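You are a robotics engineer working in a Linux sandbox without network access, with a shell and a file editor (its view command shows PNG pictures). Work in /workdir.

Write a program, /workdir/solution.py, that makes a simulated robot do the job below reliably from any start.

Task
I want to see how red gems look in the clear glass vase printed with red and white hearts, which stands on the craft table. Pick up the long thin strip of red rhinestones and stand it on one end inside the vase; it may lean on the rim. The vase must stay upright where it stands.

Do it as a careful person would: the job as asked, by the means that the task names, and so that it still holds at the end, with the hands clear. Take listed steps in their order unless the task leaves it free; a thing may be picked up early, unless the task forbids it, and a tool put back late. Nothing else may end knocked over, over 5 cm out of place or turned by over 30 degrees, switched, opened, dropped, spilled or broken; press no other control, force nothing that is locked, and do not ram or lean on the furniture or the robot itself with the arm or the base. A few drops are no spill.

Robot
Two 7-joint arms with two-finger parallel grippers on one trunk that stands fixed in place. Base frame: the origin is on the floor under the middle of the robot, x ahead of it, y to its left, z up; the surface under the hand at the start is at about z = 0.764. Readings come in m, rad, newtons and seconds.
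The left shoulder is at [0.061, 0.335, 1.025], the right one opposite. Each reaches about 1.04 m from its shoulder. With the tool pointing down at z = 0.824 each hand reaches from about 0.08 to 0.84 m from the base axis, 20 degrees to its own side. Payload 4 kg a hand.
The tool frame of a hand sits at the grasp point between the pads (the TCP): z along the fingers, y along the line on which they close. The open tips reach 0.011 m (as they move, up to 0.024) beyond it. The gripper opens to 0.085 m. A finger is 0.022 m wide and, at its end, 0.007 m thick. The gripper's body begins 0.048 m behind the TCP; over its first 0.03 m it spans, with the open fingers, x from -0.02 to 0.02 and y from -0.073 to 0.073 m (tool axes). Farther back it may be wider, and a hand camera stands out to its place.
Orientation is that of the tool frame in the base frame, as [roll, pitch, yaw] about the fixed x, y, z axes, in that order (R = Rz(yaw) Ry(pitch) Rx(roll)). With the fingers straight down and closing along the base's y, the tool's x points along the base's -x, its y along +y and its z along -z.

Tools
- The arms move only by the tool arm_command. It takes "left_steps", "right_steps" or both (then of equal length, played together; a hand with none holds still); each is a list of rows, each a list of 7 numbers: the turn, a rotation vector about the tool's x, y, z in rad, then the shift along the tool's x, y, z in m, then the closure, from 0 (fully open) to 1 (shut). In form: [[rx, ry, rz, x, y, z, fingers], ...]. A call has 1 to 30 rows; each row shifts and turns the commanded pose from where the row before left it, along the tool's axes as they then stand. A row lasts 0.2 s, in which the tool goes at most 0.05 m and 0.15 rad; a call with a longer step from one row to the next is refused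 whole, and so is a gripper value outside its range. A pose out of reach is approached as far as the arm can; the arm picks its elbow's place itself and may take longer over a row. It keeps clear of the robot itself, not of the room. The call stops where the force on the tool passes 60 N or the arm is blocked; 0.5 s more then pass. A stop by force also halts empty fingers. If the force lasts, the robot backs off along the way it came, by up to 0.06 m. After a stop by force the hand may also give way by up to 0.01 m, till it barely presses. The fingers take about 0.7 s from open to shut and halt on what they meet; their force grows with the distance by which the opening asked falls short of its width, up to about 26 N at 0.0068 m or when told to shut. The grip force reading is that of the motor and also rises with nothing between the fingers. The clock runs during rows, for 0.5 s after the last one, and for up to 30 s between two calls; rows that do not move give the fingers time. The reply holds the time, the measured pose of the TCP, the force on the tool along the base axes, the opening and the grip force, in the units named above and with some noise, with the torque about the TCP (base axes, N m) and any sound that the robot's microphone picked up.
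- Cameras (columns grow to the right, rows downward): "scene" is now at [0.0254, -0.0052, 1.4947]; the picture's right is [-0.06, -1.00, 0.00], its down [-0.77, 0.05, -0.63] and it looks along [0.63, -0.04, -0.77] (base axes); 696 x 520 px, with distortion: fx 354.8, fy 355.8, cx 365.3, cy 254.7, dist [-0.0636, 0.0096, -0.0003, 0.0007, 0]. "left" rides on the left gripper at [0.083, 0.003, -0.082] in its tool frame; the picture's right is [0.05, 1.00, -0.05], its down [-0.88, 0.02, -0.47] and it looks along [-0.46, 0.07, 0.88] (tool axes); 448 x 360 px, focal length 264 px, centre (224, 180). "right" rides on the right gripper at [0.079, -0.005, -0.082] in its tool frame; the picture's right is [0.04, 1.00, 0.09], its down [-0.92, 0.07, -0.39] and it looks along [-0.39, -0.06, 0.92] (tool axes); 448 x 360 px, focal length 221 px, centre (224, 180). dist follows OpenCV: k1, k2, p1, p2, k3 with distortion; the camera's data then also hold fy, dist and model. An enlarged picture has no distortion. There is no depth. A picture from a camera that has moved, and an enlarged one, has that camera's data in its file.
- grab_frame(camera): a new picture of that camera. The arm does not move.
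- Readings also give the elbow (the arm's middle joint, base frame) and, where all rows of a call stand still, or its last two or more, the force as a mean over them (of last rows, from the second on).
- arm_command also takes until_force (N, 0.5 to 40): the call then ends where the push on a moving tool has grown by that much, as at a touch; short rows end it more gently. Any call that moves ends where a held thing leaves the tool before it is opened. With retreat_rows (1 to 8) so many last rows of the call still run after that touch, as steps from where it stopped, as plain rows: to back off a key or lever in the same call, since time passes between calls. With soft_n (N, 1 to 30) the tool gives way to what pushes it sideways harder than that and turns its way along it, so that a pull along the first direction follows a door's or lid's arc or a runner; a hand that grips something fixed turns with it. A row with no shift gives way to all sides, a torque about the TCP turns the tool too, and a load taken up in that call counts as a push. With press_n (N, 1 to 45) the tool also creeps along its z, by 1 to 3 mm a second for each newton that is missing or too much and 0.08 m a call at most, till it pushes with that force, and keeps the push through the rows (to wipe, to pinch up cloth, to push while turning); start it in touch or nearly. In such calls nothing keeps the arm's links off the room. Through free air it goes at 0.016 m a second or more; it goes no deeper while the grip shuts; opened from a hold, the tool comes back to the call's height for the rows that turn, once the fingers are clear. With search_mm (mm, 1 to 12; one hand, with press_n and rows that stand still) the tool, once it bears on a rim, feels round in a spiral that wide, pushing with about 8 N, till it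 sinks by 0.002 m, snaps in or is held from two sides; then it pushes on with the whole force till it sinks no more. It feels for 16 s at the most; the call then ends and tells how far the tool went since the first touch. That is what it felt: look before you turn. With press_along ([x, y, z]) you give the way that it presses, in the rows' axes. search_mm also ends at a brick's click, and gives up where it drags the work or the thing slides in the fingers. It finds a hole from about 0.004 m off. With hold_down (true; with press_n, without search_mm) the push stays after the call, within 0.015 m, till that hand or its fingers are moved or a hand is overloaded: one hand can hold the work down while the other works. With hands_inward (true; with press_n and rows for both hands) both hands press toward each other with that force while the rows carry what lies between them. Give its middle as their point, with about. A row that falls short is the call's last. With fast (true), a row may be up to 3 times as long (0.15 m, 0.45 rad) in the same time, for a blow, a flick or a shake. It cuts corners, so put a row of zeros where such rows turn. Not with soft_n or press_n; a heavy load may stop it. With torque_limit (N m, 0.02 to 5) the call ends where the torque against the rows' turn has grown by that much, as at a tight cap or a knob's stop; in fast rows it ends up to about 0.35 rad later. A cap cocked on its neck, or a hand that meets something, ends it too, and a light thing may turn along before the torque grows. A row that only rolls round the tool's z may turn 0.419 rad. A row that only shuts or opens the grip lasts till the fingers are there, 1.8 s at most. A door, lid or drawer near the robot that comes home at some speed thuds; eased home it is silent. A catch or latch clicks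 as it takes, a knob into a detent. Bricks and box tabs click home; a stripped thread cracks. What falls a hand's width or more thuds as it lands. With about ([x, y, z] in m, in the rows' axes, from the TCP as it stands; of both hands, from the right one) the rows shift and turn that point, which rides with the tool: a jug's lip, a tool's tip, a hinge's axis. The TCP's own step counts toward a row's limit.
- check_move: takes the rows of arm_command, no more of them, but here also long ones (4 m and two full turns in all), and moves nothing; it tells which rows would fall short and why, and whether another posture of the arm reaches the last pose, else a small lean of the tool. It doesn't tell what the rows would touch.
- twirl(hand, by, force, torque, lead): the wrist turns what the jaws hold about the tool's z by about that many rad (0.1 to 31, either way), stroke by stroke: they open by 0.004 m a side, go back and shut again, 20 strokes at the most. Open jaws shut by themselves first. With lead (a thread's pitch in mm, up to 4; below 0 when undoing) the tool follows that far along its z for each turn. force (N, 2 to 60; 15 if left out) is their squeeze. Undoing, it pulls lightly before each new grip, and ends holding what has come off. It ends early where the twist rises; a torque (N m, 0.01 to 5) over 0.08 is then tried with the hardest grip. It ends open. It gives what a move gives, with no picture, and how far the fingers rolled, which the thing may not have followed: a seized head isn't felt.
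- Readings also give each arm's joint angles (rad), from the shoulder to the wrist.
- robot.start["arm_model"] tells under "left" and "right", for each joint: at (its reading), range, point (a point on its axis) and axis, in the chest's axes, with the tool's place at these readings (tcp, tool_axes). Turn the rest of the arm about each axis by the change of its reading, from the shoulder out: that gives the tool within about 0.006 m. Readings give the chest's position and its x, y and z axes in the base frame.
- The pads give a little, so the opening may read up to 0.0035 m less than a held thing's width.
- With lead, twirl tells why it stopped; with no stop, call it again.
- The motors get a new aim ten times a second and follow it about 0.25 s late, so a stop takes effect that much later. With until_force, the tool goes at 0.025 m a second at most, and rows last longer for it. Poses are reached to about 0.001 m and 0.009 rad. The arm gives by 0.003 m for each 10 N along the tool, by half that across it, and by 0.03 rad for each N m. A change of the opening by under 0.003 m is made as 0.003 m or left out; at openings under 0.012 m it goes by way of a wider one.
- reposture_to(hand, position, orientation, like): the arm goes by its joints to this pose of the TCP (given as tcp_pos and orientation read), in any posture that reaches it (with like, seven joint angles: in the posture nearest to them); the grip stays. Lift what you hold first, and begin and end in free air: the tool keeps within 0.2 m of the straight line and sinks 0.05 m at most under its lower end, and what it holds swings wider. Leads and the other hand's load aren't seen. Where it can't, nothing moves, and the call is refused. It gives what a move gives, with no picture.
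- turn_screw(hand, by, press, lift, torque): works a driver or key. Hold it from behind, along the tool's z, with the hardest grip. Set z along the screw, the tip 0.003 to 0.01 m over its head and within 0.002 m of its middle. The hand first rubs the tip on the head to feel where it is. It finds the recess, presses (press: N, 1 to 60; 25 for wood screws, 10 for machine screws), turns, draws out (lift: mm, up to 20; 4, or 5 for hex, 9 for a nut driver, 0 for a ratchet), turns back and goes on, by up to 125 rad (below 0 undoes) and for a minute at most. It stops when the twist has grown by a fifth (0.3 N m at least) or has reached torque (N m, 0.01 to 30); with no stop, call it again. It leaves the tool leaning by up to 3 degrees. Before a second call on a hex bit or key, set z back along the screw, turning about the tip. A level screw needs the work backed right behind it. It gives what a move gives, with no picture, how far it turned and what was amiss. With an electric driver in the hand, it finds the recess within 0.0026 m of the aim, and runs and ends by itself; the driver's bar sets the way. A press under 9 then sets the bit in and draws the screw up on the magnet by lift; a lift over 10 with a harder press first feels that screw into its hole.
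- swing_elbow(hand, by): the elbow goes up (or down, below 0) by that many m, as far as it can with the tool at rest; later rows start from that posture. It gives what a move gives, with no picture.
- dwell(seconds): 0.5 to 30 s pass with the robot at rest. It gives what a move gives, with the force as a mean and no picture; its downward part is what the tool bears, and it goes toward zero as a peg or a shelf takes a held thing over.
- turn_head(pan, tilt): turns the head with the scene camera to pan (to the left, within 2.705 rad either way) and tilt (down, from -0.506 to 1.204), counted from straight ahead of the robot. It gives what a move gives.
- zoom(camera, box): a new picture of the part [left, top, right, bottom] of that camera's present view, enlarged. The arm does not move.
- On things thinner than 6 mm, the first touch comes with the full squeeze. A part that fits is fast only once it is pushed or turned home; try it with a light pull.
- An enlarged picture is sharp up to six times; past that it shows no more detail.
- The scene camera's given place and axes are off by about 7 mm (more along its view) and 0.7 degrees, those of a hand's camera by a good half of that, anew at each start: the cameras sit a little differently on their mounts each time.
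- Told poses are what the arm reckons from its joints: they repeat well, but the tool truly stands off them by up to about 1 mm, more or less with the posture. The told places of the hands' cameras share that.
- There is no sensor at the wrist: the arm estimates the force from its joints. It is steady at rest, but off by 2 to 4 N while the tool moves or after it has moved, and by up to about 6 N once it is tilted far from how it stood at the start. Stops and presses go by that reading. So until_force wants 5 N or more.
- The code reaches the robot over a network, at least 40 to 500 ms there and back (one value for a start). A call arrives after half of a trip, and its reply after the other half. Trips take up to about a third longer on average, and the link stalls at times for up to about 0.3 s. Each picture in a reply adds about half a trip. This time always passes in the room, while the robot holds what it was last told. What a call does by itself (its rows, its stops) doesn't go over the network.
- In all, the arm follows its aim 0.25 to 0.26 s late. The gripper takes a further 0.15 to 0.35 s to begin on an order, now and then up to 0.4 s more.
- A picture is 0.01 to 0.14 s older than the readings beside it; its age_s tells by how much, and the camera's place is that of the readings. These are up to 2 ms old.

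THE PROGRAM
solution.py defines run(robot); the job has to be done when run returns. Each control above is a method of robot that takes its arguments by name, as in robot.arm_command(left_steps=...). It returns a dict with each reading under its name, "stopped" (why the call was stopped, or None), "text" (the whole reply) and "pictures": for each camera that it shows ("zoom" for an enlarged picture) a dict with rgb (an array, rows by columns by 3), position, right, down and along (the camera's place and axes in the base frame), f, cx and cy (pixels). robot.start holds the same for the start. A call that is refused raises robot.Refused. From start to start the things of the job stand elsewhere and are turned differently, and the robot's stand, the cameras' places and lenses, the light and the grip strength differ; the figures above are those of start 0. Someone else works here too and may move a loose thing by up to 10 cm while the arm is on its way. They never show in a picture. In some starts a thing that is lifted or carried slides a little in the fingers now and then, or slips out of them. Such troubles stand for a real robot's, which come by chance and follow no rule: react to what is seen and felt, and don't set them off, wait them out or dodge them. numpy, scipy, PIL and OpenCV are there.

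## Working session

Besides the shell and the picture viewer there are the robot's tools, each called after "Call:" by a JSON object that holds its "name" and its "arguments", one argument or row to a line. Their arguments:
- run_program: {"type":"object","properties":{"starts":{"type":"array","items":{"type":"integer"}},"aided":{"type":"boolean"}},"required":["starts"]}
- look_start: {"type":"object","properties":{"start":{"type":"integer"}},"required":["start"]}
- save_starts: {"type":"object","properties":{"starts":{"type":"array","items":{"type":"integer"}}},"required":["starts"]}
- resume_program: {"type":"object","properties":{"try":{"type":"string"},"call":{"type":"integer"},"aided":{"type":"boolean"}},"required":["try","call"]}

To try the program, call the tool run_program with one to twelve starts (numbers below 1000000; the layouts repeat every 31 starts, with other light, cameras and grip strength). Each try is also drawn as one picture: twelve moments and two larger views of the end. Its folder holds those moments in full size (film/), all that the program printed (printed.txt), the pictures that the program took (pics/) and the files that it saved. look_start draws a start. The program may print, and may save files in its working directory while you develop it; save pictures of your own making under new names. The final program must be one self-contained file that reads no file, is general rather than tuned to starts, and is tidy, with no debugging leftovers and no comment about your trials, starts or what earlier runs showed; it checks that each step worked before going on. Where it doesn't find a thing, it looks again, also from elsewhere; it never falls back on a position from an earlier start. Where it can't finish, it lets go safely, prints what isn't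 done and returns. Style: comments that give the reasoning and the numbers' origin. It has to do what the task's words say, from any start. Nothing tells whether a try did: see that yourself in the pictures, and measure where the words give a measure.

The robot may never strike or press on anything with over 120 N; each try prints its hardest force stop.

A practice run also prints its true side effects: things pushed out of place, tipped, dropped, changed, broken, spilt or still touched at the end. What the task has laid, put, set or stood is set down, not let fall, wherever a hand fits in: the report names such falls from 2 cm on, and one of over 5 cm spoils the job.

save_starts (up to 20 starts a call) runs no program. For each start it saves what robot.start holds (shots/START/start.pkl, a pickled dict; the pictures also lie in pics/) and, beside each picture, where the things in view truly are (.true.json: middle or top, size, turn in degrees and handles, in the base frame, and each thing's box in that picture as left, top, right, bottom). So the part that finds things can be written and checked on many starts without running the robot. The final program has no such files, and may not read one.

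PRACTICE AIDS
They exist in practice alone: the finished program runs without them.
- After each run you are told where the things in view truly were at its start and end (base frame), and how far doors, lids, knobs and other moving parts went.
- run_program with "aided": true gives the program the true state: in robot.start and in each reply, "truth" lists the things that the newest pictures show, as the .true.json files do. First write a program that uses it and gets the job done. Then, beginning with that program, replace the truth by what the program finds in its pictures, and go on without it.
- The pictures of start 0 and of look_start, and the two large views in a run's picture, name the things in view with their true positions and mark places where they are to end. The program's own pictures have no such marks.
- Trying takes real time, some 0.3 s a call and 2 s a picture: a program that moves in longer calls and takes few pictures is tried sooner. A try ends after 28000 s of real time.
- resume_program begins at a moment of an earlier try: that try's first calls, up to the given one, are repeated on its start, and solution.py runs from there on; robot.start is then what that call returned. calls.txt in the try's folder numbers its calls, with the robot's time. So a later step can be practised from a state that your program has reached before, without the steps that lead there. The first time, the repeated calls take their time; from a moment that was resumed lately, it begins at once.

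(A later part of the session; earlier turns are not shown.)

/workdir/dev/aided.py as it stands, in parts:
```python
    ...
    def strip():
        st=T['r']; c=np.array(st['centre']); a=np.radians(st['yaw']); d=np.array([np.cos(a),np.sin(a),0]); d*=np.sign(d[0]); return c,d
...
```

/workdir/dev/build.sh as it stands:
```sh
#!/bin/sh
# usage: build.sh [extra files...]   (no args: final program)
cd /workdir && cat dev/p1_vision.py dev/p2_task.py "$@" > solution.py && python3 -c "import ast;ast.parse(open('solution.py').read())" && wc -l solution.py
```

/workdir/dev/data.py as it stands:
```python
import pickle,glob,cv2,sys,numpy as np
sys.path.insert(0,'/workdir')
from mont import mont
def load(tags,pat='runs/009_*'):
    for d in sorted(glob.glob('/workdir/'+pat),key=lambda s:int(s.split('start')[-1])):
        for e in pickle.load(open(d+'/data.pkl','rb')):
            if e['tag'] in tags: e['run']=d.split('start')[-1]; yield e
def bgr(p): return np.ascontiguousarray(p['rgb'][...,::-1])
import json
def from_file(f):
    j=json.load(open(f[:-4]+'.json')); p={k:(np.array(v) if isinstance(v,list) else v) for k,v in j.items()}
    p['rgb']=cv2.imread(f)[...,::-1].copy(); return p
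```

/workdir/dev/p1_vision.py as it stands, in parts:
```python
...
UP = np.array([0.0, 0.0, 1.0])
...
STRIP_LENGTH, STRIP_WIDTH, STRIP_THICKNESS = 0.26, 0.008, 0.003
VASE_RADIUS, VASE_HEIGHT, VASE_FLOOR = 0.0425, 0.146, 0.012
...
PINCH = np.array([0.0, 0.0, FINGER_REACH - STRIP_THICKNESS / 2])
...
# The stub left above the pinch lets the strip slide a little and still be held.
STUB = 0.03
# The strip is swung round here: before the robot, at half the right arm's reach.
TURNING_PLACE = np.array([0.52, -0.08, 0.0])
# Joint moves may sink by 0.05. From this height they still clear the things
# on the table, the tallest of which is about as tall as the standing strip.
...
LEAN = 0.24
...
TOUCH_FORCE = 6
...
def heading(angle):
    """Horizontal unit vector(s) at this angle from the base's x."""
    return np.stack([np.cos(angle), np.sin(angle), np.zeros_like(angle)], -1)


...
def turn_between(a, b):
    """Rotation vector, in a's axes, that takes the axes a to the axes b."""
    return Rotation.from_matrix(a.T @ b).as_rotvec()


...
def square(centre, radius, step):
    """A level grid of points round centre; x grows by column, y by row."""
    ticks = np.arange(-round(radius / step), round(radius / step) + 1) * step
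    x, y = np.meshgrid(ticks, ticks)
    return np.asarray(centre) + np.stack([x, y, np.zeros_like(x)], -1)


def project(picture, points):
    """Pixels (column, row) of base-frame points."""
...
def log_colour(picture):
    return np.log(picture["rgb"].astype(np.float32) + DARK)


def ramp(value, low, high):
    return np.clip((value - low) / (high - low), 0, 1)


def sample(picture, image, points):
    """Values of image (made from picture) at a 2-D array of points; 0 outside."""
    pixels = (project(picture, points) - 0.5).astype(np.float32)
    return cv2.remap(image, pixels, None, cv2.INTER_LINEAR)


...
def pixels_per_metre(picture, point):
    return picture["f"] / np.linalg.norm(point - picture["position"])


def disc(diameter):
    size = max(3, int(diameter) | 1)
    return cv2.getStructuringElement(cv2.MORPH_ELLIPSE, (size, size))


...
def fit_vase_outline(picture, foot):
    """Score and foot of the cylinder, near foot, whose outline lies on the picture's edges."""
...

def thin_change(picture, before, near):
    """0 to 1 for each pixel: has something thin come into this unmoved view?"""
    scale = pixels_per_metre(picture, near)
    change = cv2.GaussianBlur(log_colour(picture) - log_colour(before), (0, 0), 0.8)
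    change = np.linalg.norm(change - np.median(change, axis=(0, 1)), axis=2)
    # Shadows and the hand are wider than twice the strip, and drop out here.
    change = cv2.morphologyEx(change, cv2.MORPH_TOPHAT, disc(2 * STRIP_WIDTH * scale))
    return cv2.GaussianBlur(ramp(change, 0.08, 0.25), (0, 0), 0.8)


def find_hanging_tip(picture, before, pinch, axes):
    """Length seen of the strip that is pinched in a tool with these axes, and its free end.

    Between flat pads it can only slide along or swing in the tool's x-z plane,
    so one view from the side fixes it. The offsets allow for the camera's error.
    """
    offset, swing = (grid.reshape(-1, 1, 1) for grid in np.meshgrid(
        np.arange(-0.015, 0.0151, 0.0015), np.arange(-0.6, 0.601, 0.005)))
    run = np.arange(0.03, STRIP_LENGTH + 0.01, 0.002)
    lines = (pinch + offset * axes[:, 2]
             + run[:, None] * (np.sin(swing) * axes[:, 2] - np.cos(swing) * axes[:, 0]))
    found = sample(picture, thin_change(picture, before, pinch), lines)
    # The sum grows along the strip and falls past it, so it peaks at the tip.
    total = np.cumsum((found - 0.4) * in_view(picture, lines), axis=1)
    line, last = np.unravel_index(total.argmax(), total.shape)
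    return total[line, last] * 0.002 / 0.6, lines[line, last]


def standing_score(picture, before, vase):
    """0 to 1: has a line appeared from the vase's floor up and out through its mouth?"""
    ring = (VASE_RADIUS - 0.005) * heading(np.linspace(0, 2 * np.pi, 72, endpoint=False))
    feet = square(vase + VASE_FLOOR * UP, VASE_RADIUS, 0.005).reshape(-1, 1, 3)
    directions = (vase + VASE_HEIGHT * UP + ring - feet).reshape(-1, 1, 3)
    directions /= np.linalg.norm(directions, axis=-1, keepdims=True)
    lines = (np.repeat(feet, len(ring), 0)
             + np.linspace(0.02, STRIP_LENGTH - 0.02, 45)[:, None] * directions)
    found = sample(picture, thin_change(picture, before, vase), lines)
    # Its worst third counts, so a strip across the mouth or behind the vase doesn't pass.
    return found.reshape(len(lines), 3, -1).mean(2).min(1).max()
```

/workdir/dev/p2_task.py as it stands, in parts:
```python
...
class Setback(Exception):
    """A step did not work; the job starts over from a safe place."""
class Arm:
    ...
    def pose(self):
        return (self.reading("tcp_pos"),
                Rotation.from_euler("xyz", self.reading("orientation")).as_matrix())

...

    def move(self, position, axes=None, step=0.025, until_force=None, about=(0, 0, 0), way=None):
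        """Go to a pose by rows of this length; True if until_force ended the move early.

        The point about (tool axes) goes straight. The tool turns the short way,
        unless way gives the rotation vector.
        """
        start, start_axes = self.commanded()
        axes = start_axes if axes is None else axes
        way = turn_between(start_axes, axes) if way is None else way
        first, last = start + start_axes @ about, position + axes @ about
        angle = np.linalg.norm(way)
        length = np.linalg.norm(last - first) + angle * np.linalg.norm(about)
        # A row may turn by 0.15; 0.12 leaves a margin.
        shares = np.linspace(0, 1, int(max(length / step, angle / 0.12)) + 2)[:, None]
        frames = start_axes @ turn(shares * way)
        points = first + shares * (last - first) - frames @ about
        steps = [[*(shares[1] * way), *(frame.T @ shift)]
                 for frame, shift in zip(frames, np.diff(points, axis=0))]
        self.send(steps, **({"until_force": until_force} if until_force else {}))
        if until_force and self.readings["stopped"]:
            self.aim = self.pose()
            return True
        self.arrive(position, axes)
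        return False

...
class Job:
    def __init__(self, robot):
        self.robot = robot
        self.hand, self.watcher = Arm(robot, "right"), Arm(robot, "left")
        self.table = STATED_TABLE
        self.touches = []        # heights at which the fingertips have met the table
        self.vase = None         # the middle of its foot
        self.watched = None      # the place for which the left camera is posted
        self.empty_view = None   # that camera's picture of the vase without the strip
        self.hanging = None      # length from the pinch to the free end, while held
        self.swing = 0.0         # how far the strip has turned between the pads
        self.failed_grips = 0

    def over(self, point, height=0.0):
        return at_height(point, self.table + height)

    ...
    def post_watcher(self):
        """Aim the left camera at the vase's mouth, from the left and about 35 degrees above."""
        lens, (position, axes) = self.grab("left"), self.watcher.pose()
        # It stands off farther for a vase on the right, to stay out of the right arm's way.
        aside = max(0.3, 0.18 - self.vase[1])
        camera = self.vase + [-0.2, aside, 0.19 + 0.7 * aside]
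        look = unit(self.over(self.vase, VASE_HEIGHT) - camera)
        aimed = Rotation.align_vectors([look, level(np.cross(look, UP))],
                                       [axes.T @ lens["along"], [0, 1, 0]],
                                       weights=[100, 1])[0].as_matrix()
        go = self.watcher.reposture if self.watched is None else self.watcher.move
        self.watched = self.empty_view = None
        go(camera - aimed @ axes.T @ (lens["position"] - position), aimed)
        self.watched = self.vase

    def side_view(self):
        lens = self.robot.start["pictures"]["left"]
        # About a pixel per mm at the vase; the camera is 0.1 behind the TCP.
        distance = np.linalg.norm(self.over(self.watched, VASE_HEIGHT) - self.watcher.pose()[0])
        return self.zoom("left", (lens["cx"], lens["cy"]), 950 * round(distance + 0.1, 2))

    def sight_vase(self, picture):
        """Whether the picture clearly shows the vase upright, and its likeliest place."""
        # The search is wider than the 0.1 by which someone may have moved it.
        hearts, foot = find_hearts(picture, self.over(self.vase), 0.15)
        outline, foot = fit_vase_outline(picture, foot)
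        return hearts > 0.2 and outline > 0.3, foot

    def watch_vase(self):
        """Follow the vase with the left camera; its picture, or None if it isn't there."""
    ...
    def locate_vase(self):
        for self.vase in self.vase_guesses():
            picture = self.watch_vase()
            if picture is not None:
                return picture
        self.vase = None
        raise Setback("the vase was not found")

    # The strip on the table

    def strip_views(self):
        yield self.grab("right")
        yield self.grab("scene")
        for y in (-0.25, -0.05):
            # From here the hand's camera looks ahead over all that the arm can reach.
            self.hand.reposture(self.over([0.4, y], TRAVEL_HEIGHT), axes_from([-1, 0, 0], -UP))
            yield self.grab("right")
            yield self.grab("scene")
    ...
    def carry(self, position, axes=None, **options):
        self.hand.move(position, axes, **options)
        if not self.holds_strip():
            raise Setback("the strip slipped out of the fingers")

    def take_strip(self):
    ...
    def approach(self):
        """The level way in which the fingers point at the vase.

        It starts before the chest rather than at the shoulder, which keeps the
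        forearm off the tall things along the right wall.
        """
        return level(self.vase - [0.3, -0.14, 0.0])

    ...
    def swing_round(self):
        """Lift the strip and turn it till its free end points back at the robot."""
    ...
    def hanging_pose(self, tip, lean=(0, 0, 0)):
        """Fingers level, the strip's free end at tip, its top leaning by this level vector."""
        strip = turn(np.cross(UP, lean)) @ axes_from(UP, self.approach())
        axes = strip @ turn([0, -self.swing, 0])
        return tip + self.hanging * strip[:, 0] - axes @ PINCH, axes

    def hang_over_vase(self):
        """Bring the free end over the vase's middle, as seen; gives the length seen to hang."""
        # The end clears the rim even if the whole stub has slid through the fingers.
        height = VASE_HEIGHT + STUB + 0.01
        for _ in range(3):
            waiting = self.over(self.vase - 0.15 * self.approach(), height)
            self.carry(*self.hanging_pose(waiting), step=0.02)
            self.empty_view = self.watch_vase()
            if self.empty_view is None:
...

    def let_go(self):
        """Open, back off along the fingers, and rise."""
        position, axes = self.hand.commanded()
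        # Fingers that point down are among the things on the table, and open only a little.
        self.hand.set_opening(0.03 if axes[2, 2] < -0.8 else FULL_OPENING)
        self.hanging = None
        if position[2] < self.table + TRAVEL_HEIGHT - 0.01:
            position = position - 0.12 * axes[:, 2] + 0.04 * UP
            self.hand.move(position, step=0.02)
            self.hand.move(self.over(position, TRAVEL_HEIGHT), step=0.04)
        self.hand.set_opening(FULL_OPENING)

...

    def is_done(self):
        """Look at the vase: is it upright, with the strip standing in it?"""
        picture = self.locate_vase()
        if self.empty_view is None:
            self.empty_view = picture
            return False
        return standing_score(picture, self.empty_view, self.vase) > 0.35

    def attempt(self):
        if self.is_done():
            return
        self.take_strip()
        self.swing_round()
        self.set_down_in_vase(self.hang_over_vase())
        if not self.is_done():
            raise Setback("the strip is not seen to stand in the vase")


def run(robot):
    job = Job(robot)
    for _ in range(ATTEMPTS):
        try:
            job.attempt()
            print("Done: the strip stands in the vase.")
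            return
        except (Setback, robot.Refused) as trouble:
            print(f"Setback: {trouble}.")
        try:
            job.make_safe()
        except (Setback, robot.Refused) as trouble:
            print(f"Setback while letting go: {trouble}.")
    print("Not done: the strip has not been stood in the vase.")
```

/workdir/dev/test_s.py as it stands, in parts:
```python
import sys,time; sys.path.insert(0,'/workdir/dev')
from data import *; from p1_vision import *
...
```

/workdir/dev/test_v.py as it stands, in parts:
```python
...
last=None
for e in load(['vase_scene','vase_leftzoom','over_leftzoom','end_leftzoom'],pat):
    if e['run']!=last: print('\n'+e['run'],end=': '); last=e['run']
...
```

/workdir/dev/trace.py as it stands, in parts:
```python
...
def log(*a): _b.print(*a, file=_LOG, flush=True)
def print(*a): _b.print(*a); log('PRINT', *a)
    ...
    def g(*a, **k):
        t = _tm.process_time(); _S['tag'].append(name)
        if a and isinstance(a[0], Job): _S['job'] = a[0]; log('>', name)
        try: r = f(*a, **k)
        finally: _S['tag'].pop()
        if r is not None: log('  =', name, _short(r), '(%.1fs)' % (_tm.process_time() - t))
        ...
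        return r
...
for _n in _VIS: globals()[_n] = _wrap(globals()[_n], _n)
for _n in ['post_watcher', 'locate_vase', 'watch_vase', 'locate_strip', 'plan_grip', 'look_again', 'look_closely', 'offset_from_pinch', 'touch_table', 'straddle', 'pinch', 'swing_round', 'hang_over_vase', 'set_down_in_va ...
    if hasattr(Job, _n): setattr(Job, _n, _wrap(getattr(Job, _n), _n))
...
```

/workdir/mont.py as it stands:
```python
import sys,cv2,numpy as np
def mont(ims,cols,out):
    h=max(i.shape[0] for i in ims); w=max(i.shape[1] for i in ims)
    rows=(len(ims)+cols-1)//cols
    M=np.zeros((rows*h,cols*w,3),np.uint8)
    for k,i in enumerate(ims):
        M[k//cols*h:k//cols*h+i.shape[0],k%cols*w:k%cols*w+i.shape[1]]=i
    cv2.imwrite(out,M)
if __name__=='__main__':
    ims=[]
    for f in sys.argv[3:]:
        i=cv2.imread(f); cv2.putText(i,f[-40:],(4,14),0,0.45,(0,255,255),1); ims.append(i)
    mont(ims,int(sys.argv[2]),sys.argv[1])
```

```bash
cd /workdir && sed -e 's/ e \[[^]]*\]//' runs/010_start0/log.txt | cut -c1-210; sed -n '/> hang_over/,$p' runs/010_start8/log.txt | sed -e 's/ q \[.*\] e \[[^]]*\]//' | cut -c1-200
```

```text
> is_done
> locate_vase
    zoom {'camera': 'scene', 'box': [243, 102, 448, 256]} ([0.625, -0.15, 0.765], 174.0, [0.764, 0.766]) ([0.938, 0.012, 0.837], -169.0, [0.764, 0.909])
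  = find_hearts 0.9919 [0.955 0.02  0.764] (0.2s)
> watch_vase
> post_watcher
    grab_frame {'camera': 'left'} ([0.625, -0.15, 0.765], 174.0, [0.764, 0.766]) ([0.938, 0.012, 0.837], -169.0, [0.764, 0.909])
    rep l 11.9 [0.803, 0.2674, 1.0724] F [-3.9, -3.1, 1.8] w 0.0852 0.0 q [-0.298, 0.89, 0.037, 1.283, 1.466, -1.244, -0.939] 
    zoom {'camera': 'left', 'box': [79, 63, 369, 297]} ([0.625, -0.15, 0.765], 174.0, [0.764, 0.766]) ([0.938, 0.012, 0.837], -169.0, [0.764, 0.909])
  = find_hearts 0.7326 [0.93  0.03  0.764] (0.0s)
  = fit_vase_outline 0.5912 [0.936 0.009 0.764] (0.0s)
  = watch_vase <pic> (0.2s)
  = locate_vase <pic> (0.4s)
  = is_done False (0.4s)
> locate_strip
    grab_frame {'camera': 'right'} ([0.625, -0.15, 0.765], 174.0, [0.764, 0.766]) ([0.938, 0.012, 0.837], -169.0, [0.764, 0.909])
  = find_strip 0.2155 [[ 0.4938 -0.1419  0.7655] [ 0.7484 -0.1687  0.7655]] (1.1s)
  = locate_strip [[ 0.4938 -0.1419  0.7655] [ 0.7484 -0.1687  0.7655]] (1.1s)
> plan_grip
  = plan_grip [[ 0.4938 -0.1419  0.7655] [ 0.7484 -0.1687  0.7655]] 0.0000 (0.1s)
> straddle
    rep r 17.1 [0.4768, -0.1637, 1.1043] F [-0.9, 1.6, -1.0] w 0.0852 0.0 q [0.361, 0.326, -0.023, 1.274, 0.007, 1.541, 2.658] 
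    arm r 19.1 [0.5237, -0.1447, 0.9073] F [-1.3, 0.8, -1.2] w 0.0852 0.1 q [0.363, 0.578, -0.023, 1.529, 0.014, 1.035, 2.653] 
    arm r 20.0 [0.5235, -0.1448, 0.9064] F [-1.4, 1.2, -0.1] w 0.0852 0.0 q [0.363, 0.578, -0.023, 1.532, 0.014, 1.031, 2.653] 
> look_again
    grab_frame {'camera': 'right'} ([0.625, -0.15, 0.765], 174.0, [0.764, 0.766]) ([0.938, 0.012, 0.837], -169.0, [0.764, 0.909])
  = find_strip 0.2416 [[ 0.495  -0.14    0.7655] [ 0.7476 -0.1666  0.7655]] (0.3s)
  = look_again [[ 0.495  -0.14    0.7655] [ 0.7476 -0.1666  0.7655]] (0.3s)
> offset_from_pinch
  = offset_from_pinch 0.0011 0.0018 (0.0s)
    arm r 23.1 [0.5235, -0.1449, 0.9064] F [-2.3, 2.7, -1.4] w 0.032 0.1 q [0.363, 0.578, -0.023, 1.532, 0.014, 1.031, 2.648] 
    arm r 27.4 [0.5244, -0.1431, 0.8163] F [-0.4, 0.6, 1.7] w 0.032 0.1 q [0.372, 0.71, -0.014, 1.627, 0.01, 0.805, 2.648] 
> look_closely
    grab_frame {'camera': 'right'} ([0.625, -0.15, 0.765], 174.0, [0.764, 0.766]) ([0.938, 0.012, 0.837], -169.0, [0.764, 0.909])
  = find_strip 0.1435 [[ 0.4937 -0.138   0.7655] [ 0.6644 -0.1589  0.7655]] (0.1s)
  = look_closely [[ 0.4937 -0.138   0.7655] [ 0.6644 -0.1589  0.7655]] (0.1s)
> offset_from_pinch
  = offset_from_pinch -0.0011 0.0013 (0.0s)
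    arm r 29.5 [0.5245, -0.1432, 0.8165] F [-0.4, 0.6, 1.8] w 0.032 0.0 q [0.372, 0.71, -0.014, 1.627, 0.01, 0.805, 2.648] 
> touch_table
    arm r 33.8 [0.5246, -0.1427, 0.787] F [-0.3, 1.8, 1.0] w 0.032 0.1 q [0.367, 0.761, -0.021, 1.644, 0.021, 0.737, 2.639] stopped in row 18 (right hand): the force on the tool changed by as much as was asked;
> look_closely
    grab_frame {'camera': 'right'} ([0.625, -0.15, 0.765], 174.0, [0.764, 0.766]) ([0.938, 0.012, 0.837], -169.0, [0.764, 0.909])
  = find_strip 0.0841 [[ 0.4942 -0.138   0.7645] [ 0.6332 -0.1551  0.7645]] (0.1s)
  = look_closely [[ 0.4942 -0.138   0.7645] [ 0.6332 -0.1551  0.7645]] (0.1s)
> offset_from_pinch
  = offset_from_pinch -0.0007 0.0009 (0.0s)
  = straddle 0.0307 (0.5s)
> pinch
    arm r 36.3 [0.5249, -0.1429, 0.788] F [-0.8, 0.8, 1.9] w 0.008 0.3 q [0.367, 0.759, -0.021, 1.644, 0.021, 0.738, 2.639] 
    arm r 37.2 [0.5249, -0.1429, 0.788] F [-0.6, 0.9, 2.0] w 0.008 0.2 q [0.367, 0.759, -0.021, 1.644, 0.021, 0.738, 2.639] 
    arm r 38.1 [0.5249, -0.1429, 0.788] F [-0.6, 0.8, 2.0] w 0.008 0.7 q [0.367, 0.759, -0.021, 1.644, 0.021, 0.738, 2.639] 
  = squeeze 0.4000 (0.0s)
    arm r 40.2 [0.5249, -0.142, 0.7878] F [-0.7, 0.6, 1.5] w 0.0128 0.2 q [0.367, 0.759, -0.023, 1.644, 0.021, 0.737, 2.639] 
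    arm r 42.3 [0.5246, -0.1434, 0.788] F [-0.2, -0.5, 0.6] w 0.008 0.2 q [0.365, 0.759, -0.021, 1.646, 0.021, 0.737, 2.641] 
    arm r 43.2 [0.5246, -0.1434, 0.788] F [-0.2, -0.5, 0.6] w 0.008 0.8 q [0.365, 0.759, -0.021, 1.646, 0.021, 0.737, 2.641] 
    arm r 44.2 [0.5246, -0.1434, 0.788] F [-0.2, -0.5, 0.7] w 0.008 0.6 q [0.365, 0.759, -0.021, 1.646, 0.021, 0.737, 2.641] 
  = squeeze 0.5333 (0.0s)
    arm r 46.3 [0.5246, -0.1425, 0.7879] F [0.4, 0.6, 1.1] w 0.0128 0.1 q [0.367, 0.759, -0.021, 1.644, 0.021, 0.737, 2.639] 
    arm r 48.4 [0.5244, -0.1429, 0.7879] F [0.0, -0.1, 1.4] w 0.008 5.1 q [0.367, 0.759, -0.021, 1.646, 0.023, 0.737, 2.639] 
    arm r 49.3 [0.5244, -0.1429, 0.7879] F [0.0, -0.1, 1.4] w 0.008 5.5 q [0.367, 0.759, -0.021, 1.646, 0.023, 0.737, 2.639] 
    arm r 50.2 [0.5244, -0.1429, 0.7879] F [0.0, -0.2, 1.4] w 0.008 5.1 q [0.367, 0.759, -0.021, 1.646, 0.023, 0.737, 2.639] 
  = squeeze 5.2333 (0.0s)
> swing_round
    arm r 52.0 [0.5242, -0.1427, 0.8871] F [-0.7, 1.1, -1.6] w 0.008 5.3 q [0.347, 0.606, -0.052, 1.553, 0.035, 0.981, 2.627] 
    arm r 53.9 [0.4207, -0.0705, 0.8866] F [0.7, 0.8, -0.5] w 0.008 5.5 q [0.579, 0.499, -0.061, 1.756, 0.04, 0.887, 2.379] 
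    arm r 57.0 [0.5142, 0.0194, 0.8867] F [-1.8, 1.4, -1.3] w 0.008 4.8 q [0.819, 0.768, 0.318, 1.262, -0.241, 1.152, 1.147] 
    arm r 60.1 [0.6181, -0.0576, 0.8873] F [-1.1, 2.4, -0.9] w 0.008 5.7 q [0.705, 0.918, 0.607, 1.031, -0.487, 1.321, 0.052] 
> hang_over_vase
    arm r 64.2 [0.7686, -0.0301, 1.1787] F [0.8, 3.4, -5.0] w 0.008 5.1 q [0.719, 0.574, 0.319, 1.709, -0.34, -0.682, 0.093] 
> watch_vase
    zoom {'camera': 'left', 'box': [79, 63, 369, 297]} ([0.791, -0.025, 1.078], -46.0, [0.948, 1.208]) ([0.938, 0.012, 0.837], -169.0, [0.764, 0.909])
  = find_hearts 0.6736 [0.921 0.029 0.763] (0.0s)
  = fit_vase_outline 0.6488 [0.937 0.009 0.763] (0.1s)
  = watch_vase <pic> (0.1s)
    arm r 66.9 [0.9156, 0.0042, 1.1783] F [1.4, 3.5, -3.9] w 0.008 5.4 q [0.595, 0.881, 0.342, 1.093, -0.384, -0.363, 0.098] 
    zoom {'camera': 'left', 'box': [79, 63, 369, 297]} ([0.938, 0.009, 1.078], 16.0, [0.948, 1.208]) ([0.938, 0.012, 0.837], -169.0, [0.764, 0.909])
  = find_hearts 0.6909 [0.922 0.029 0.763] (0.0s)
  = fit_vase_outline 0.6468 [0.936 0.01  0.763] (0.0s)
  = find_hanging_tip 0.1102 [0.936  0.0091 0.9483] (0.1s)
  = hang_over_vase 0.2300 (0.3s)
> set_down_in_vase
    arm r 69.3 [0.9156, 0.0038, 1.0984] F [2.5, 3.4, -2.7] w 0.008 5.3 q [0.578, 0.976, 0.295, 1.169, -0.337, -0.538, 0.047] 
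    arm r 71.4 [0.9064, 0.0444, 1.038] F [1.3, 2.7, -2.4] w 0.008 5.4 q [0.702, 1.101, 0.431, 1.138, -0.466, -0.578, 0.241] 
    arm r 75.4 [0.9066, 0.0451, 0.9996] F [1.9, 4.0, -1.7] w 0.008 4.8 q [0.696, 1.168, 0.421, 1.134, -0.466, -0.639, 0.227] stopped in row 17 (right hand): the force on the tool changed by as much as was asked
> let_go
    arm r 78.1 [0.9064, 0.0451, 1.0004] F [2.3, 2.9, -2.9] w 0.0852 0.0 q [0.696, 1.166, 0.422, 1.134, -0.466, -0.637, 0.227] 
    arm r 80.2 [0.789, 0.0177, 1.04] F [3.1, 2.6, -3.3] w 0.0852 0.0 q [0.819, 0.906, 0.405, 1.642, -0.412, -0.876, 0.183] 
    arm r 81.3 [0.7899, 0.0172, 1.103] F [1.4, 4.0, -4.7] w 0.0852 0.1 q [0.833, 0.791, 0.428, 1.62, -0.415, -0.747, 0.244] 
    arm r 83.0 [0.7899, 0.0173, 1.1032] F [0.9, 3.9, -4.5] w 0.0852 0.1 q [0.831, 0.792, 0.428, 1.62, -0.415, -0.752, 0.243] 
> is_done
> locate_vase
> watch_vase
    zoom {'camera': 'left', 'box': [79, 63, 369, 297]} ([0.937, 0.025, 0.892], 103.0, [0.776, 1.009]) ([0.942, -0.001, 0.837], -169.0, [0.764, 0.909])
  = find_hearts 0.7060 [0.927 0.014 0.763] (0.0s)
  = fit_vase_outline 0.6092 [ 0.941 -0.004  0.763] (0.0s)
  = watch_vase <pic> (0.1s)
  = locate_vase <pic> (0.1s)
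  = standing_score 0.8821 (0.1s)
  = is_done True (0.1s)
PRINT Done: the strip stands in the vase.
> hang_over_vase
    arm r 59.0 [0.7252, -0.2046, 1.1669] F [-1.3, 2.8, -2.9] w 0.0079 2.8 
> watch_vase
    zoom {'camera': 'left', 'box': [123, 99, 325, 261]} ([0.748, -0.207, 1.06], 177.0, [0.93, 1.19]) ([0.903, -0.24, 0.825], 153.0, [0.752, 0.898])
  = find_hearts 0.8927 [ 0.896  -0.23    0.7508] (0.0s)
  = fit_vase_outline 0.6439 [ 0.902  -0.242   0.7508] (0.1s)
  = watch_vase <pic> (0.1s)
    arm r 61.4 [0.8795, -0.2393, 1.1659] F [-1.4, 2.3, -2.7] w 0.0079 2.5 
    zoom {'camera': 'left', 'box': [123, 99, 325, 261]} ([0.902, -0.243, 1.06], -174.0, [0.93, 1.19]) ([0.903, -0.24, 0.825], 153.0, [0.752, 0.898])
  = find_hearts 0.8900 [ 0.897  -0.232   0.7508] (0.0s)
  = fit_vase_outline 0.6496 [ 0.902  -0.242   0.7508] (0.1s)
  = find_hanging_tip 0.1559 [ 0.9022 -0.2432  0.9299] (0.1s)
  = hang_over_vase 0.2360 (0.3s)
> set_down_in_vase
    arm r 63.7 [0.8788, -0.2398, 1.0864] F [0.0, 2.1, -2.7] w 0.0079 2.3 
    arm r 65.8 [0.8863, -0.1964, 1.0259] F [-0.8, 2.0, -1.5] w 0.0079 2.3 
    arm r 69.5 [0.8863, -0.1968, 0.9944] F [0.9, 3.1, -2.9] w 0.0079 3.2 stopped in row 15 (right hand): the force on the tool changed by as much as was asked; the commanded pose now lies on the row's
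> let_go
    arm r 71.9 [0.886, -0.1976, 0.9937] F [0.3, 3.1, -2.9] w 0.0851 0.0 
    arm r 74.0 [0.7684, -0.1766, 1.0349] F [0.2, 2.4, -2.2] w 0.0851 0.1 
    arm r 75.1 [0.7688, -0.1761, 1.0918] F [0.3, 3.4, -2.7] w 0.0851 0.1 
    arm r 76.8 [0.7688, -0.1765, 1.0914] F [0.4, 3.1, -3.0] w 0.0851 0.0 
> is_done
> locate_vase
> watch_vase
    zoom {'camera': 'left', 'box': [123, 99, 325, 261]} ([0.905, -0.219, 0.881], 82.0, [0.764, 0.997]) ([0.902, -0.245, 0.825], 153.0, [0.752, 0.898])
  = find_hearts 0.9010 [ 0.897  -0.237   0.7508] (0.0s)
  = fit_vase_outline 0.5988 [ 0.901  -0.247   0.7508] (0.0s)
  = watch_vase <pic> (0.1s)
  = locate_vase <pic> (0.1s)
  = standing_score 0.9634 (0.1s)
  = is_done True (0.1s)
PRINT Done: the strip stands in the vase.
```

```bash
cd /workdir && cat > dev/t.py <<'E'
import sys; sys.path.insert(0,'/workdir/dev')
from data import *; from p1_vision import *
def thin_red(picture,near):
    colour=log_colour(picture)
    redness = cv2.GaussianBlur(colour[..., 0] - colour[..., 1:].mean(2), (0, 0), 0.8)
    return ramp(cv2.morphologyEx(redness, cv2.MORPH_TOPHAT, disc(2*STRIP_WIDTH*pixels_per_metre(picture,near))),0.08,0.2)
def ss(picture,vase):
    ring = (VASE_RADIUS - 0.005) * heading(np.linspace(0, 2 * np.pi, 72, endpoint=False))
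    feet = square(vase + VASE_FLOOR * UP, VASE_RADIUS, 0.005).reshape(-1, 1, 3)
    directions = (vase + VASE_HEIGHT * UP + ring - feet).reshape(-1, 1, 3)
    directions /= np.linalg.norm(directions, axis=-1, keepdims=True)
    lines = (np.repeat(feet, len(ring), 0)+ np.linspace(0.02, STRIP_LENGTH - 0.02, 60)[:, None] * directions)
    m=thin_red(picture,vase)
    sc = sample(picture, m, lines).reshape(len(lines), 3, -1).mean(2).min(1)
    return sc.max(),lines[sc.argmax()],m
ims=[]
for e in load(['vase_leftzoom','end_leftzoom']):
    v=np.array([*e['T']['h']['centre'][:2],e['z0']]); p=e['pic']; v=fit_vase_outline(p,v)[1]
    s,l,m=ss(p,v); print(e['run'],e['tag'],'%.2f'%s)
    im=bgr(p)
    for q in project(p,l[[0,-1]]): cv2.circle(im,tuple(int(v) for v in q),4,(0,255,0),1)
    ims.append(np.hstack([im[60:320,150:290],np.dstack([(m[60:320,150:290]*255).astype(np.uint8)]*3)]))
ims+=[ims[0]*0]*(24-len(ims))
cv2.imwrite('/tmp/a.png',np.vstack([np.hstack(ims[i:i+6]) for i in range(0,24,6)]))
E
python3 dev/t.py | paste - -
```

```text
1 vase_leftzoom 0.29	1 end_leftzoom 1.00
2 vase_leftzoom 0.35	2 end_leftzoom 0.87
3 vase_leftzoom 0.24	3 end_leftzoom 1.00
4 vase_leftzoom 0.20	4 end_leftzoom 0.74
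5 vase_leftzoom 0.37	5 end_leftzoom 0.97
6 vase_leftzoom 0.31	6 end_leftzoom 1.00
8 vase_leftzoom 0.42	8 end_leftzoom 1.00
9 vase_leftzoom 0.33	9 end_leftzoom 1.00
11 vase_leftzoom 0.42	11 end_leftzoom 1.00
12 vase_leftzoom 0.30	12 end_leftzoom 0.98
14 vase_leftzoom 0.25	14 end_leftzoom 0.88
15 vase_leftzoom 0.37	15 end_leftzoom 0.31
```

View /tmp/a.png

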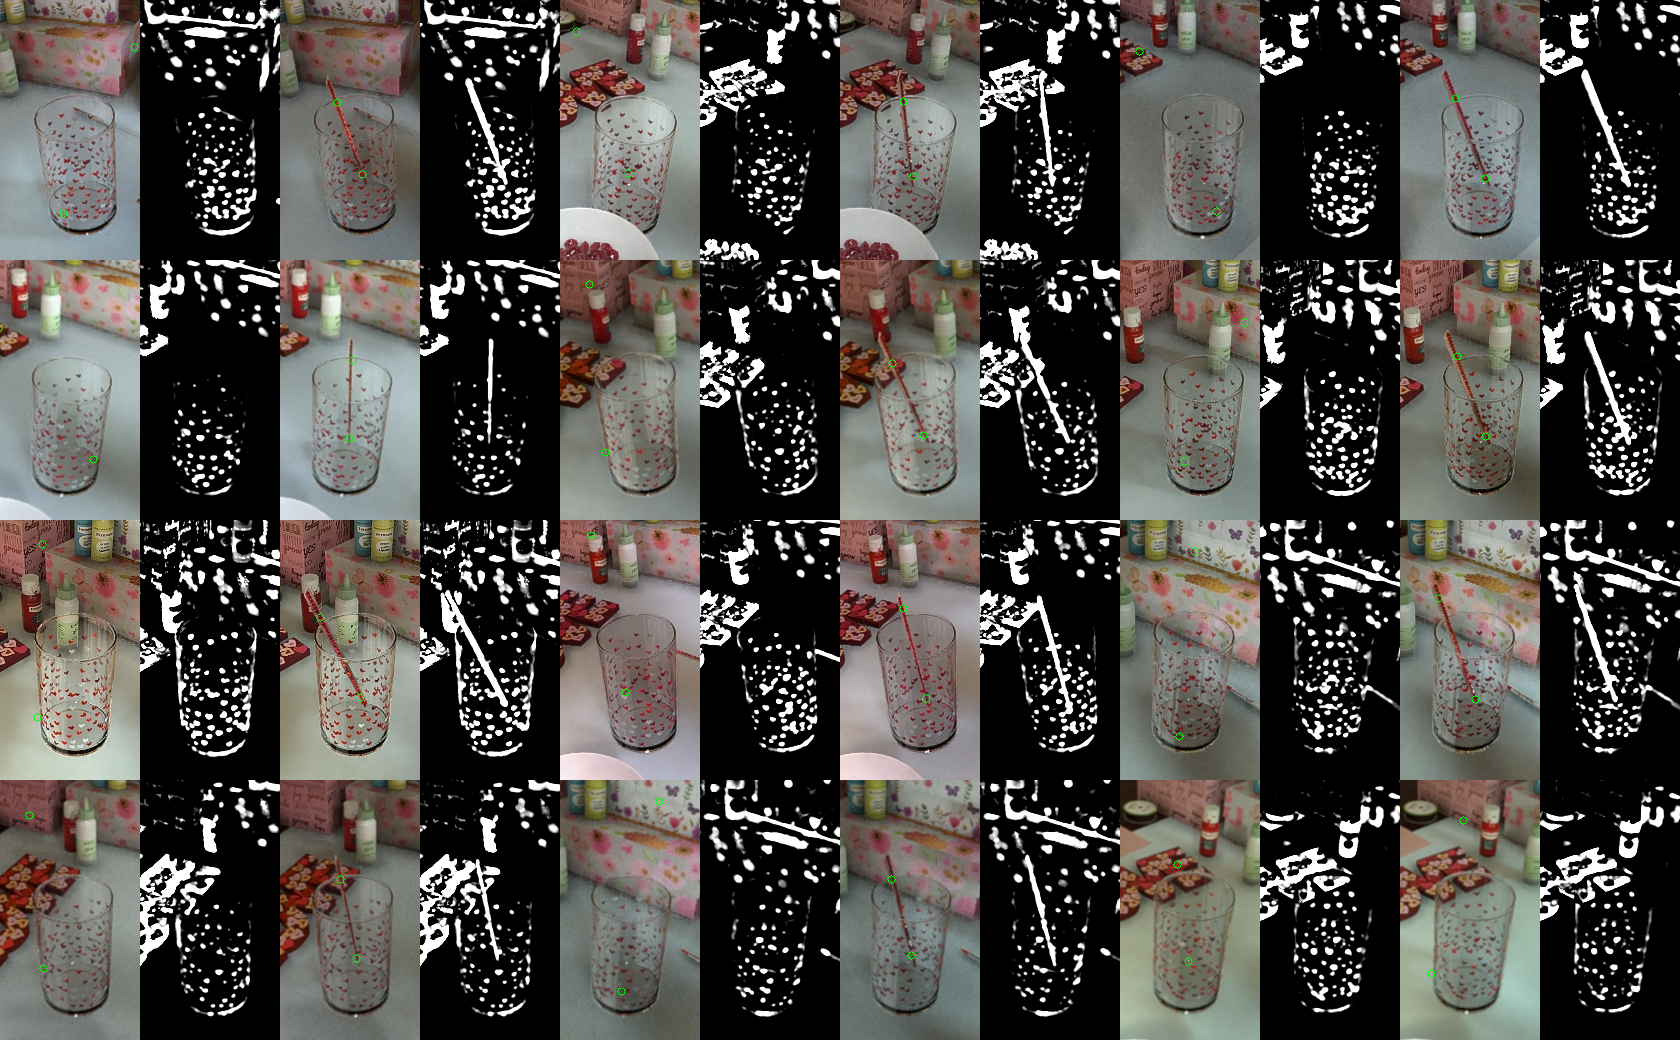

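```bash
cd /workdir && python3 - <<'E'
s=open('dev/p1_vision.py').read()
a=s.index('def standing_score')
s=s[:a]+'''def standing_score(picture, vase):
    """0 to 1: does an unbroken red line run from the vase's floor out through its mouth?"""
    colour = log_colour(picture)
    redness = cv2.GaussianBlur(colour[..., 0] - colour[..., 1:].mean(2), (0, 0), 0.8)
    thin_red = ramp(thin_part(picture, redness, vase), 0.08, 0.2)
    ring = (VASE_RADIUS - 0.005) * heading(np.linspace(0, 2 * np.pi, 72, endpoint=False))
    feet = square(vase + VASE_FLOOR * UP, VASE_RADIUS, 0.005).reshape(-1, 1, 3)
    directions = (vase + VASE_HEIGHT * UP + ring - feet).reshape(-1, 1, 3)
    directions /= np.linalg.norm(directions, axis=-1, keepdims=True)
    lines = (np.repeat(feet, len(ring), 0)
             + np.linspace(0.02, STRIP_LENGTH - 0.02, 60)[:, None] * directions)
    # Its worst third counts, so a strip across the mouth or behind the vase doesn't pass.
    return sample(picture, thin_red, lines).reshape(len(lines), 3, -1).mean(2).min(1).max()
'''
a=s.index('def thin_change'); b=s.index('def find_hanging_tip')
s=s[:a]+'''def thin_part(picture, image, near):
    """What is left of image without all that is wider than twice the strip."""
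    return cv2.morphologyEx(image, cv2.MORPH_TOPHAT,
                            disc(2 * STRIP_WIDTH * pixels_per_metre(picture, near)))


def thin_change(picture, before, near):
    """0 to 1 for each pixel: has something thin, so no shadow, come into this unmoved view?"""
    change = cv2.GaussianBlur(log_colour(picture) - log_colour(before), (0, 0), 0.8)
    change = np.linalg.norm(change - np.median(change, axis=(0, 1)), axis=2)
    return cv2.GaussianBlur(ramp(thin_part(picture, change, near), 0.08, 0.25), (0, 0), 0.8)


'''+s[b:]
open('dev/p1_vision.py','w').write(s)

s=open('dev/p2_task.py').read()
def rep(a,b):
    global s
    assert s.count(a)==1,(a,s.count(a)); s=s.replace(a,b)
rep(', about=(0, 0, 0), way=None):',', about=(0, 0, 0)):')
rep('''        The point about (tool axes) goes straight. The tool turns the short way,
        unless way gives the rotation vector.
''','''        The point about (tool axes) goes straight, and the tool turns the short way.
''')
rep('way = turn_between(start_axes, axes) if way is None else way','way = turn_between(start_axes, axes)')
rep('''        self.empty_view = None   # that camera's picture of the vase without the strip
''','')
rep('self.watched = self.empty_view = None','self.watched = None')
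rep('''        self.failed_grips = 0

''','''        self.failed_grips = 0
        self.was_over_vase = False

''')
a=s.index('    def hang_over_vase'); b=s.index('    def let_go')
s=s[:a]+'''    def vase_has_moved(self, picture):
        return np.linalg.norm(self.sight_vase(picture)[1] - self.vase) > 0.01

    def line_up(self, height, empty_view):
        """Bring the free end over the vase's middle, both as the left camera sees them.

        Gives the length that is seen to hang, or None if the vase has been moved.
        """
        for _ in range(4):
            self.carry(*self.hanging_pose(self.over(self.vase, height)))
            picture = self.side_view()
            if self.vase_has_moved(picture):
                return None
            position, axes = self.hand.pose()
            pinch = position + axes @ PINCH
            seen, tip = find_hanging_tip(picture, empty_view, pinch, axes)
            # About 0.12 of the strip is in this view.
            if seen < 0.03:
                raise Setback("the strip is not seen to hang from the fingers")
            if np.linalg.norm((tip - self.vase)[:2]) < VASE_RADIUS / 4:
                return np.linalg.norm(tip - pinch)
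            up, _, ahead = axes.T @ (tip - pinch)
            self.swing = np.arctan2(ahead, -up)
            # Making up for more would bring the wrist down among the things on the table.
            if self.swing < -0.25:
                break
        raise Setback("the strip has turned too far in the fingers")

    def hang_into_vase(self):
        """Tip the strip upright and lower it through the mouth; gives the length that hangs."""
        height = VASE_HEIGHT + TIP_CLEARANCE
        for _ in range(4):
            # It waits beside the vase, for a picture of the place without it.
            waiting = self.over(self.vase - 0.15 * self.approach(), height)
            self.carry(*self.hanging_pose(waiting), step=0.02)
            empty_view = self.watch_vase()
            if empty_view is None:
                break
            self.was_over_vase = True
            seen_length = self.line_up(height, empty_view)
            if seen_length is None:
                continue
            inside = self.over(self.vase, VASE_FLOOR + TIP_CLEARANCE)
            self.carry(*self.hanging_pose(inside), step=0.015)
            if not self.vase_has_moved(self.side_view()):
                return seen_length
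            self.carry(*self.hanging_pose(self.over(self.vase, height)))
        raise Setback("the vase is no longer where it was")

    def set_down(self, seen_length):
        """Feel for the vase's floor, then lean the strip toward the rim."""
        floor = self.over(self.vase, VASE_FLOOR)
        # Aim 0.01 too deep, and deeper if it has slid up: on the floor it either stops the
        # arm or slides in the light pinch. It is upright, so it can't shove the vase aside.
        deeper = 0.01 + np.clip(self.hanging - seen_length, 0, 0.03)
        self.hand.move(*self.hanging_pose(floor - deeper * UP), step=0.0025, until_force=TOUCH_FORCE)
        position, axes = self.hand.pose()
        self.hanging = (position + axes @ PINCH - floor)[2]
        # It leans to the left, away from the wall, with its foot just off the floor.
        # The foot goes a little the other way, which keeps the strip 0.015 off the rim.
        left = np.cross(UP, self.approach())
        self.carry(*self.hanging_pose(floor + 0.004 * UP))
        self.carry(*self.hanging_pose(floor + 0.004 * UP - 0.012 * left, LEAN * left),
                   step=0.01, about=axes.T @ (floor - position))

'''+s[b:]
a=s.index('    def is_done'); b=s.index('def run(')
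s=s[:a]+'''    def attempt(self):
        # A strip that was let go, or lost over the vase, may be standing already.
        if self.strip_stands():
            return
        self.take_strip()
        self.swing_round()
        self.set_down(self.hang_into_vase())
        self.let_go()
        if not self.strip_stands():
            raise Setback("the strip is not seen to stand in the vase")


'''+s[b:]
rep('''    # The strip on the table
''','''    def strip_stands(self):
        """Find the upright vase: does the strip stand in it?"""
        picture = self.locate_vase()
        # A line through the printed hearts is red for less than half its length.
        return self.was_over_vase and standing_score(picture, self.vase) > 0.55

    # The strip on the table
''')
open('dev/p2_task.py','w').write(s)
s=open('dev/p1_vision.py').read()
rep('''STUB = 0.03
''','''STUB = 0.03
# So the free end clears a thing by this much even if the whole stub has slid through.
TIP_CLEARANCE = STUB + 0.01
''')
open('dev/p1_vision.py','w').write(s)
s=open('dev/trace.py').read()
rep("'hang_over_vase', 'set_down_in_vase', 'let_go', 'put_back', 'is_done'","'hang_into_vase', 'line_up', 'set_down', 'let_go', 'put_back', 'strip_stands'")
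open('dev/trace.py','w').write(s)
E
cat > dev/sum.py <<'E'
import sys,glob,re
for d in sorted(glob.glob(f'/workdir/runs/{sys.argv[1]}_*'),key=lambda s:(s.split('_start')[0],int(s.split('start')[-1]))):
    t=open(d+'/log.txt').read(); g=lambda n:' '.join('%.2f'%float(x) for x in re.findall(r'= %s (\S+)'%n,t))
    sd=t.split('> set_down')[-1].split('\n')[1] if '> set_down' in t else ''
    print(d.split('/')[-1],'| H',g('find_hearts'),'| O',g('fit_vase_outline'),'| S',g('find_strip'),'\n    sq',g('squeeze'),'| stub',re.findall(r'= straddle (\S+)',t),'| tip',g('find_hanging_tip'),re.findall(r'= line_up (\S+)',t),'| stand',g('standing_score'),'| floorstop' if 'stopped' in sd else '', [x for x in re.findall(r'PRINT (.*)',t) if not x.startswith('Done')])
E
dev/build.sh dev/trace.py
```

```text
884 solution.py
```

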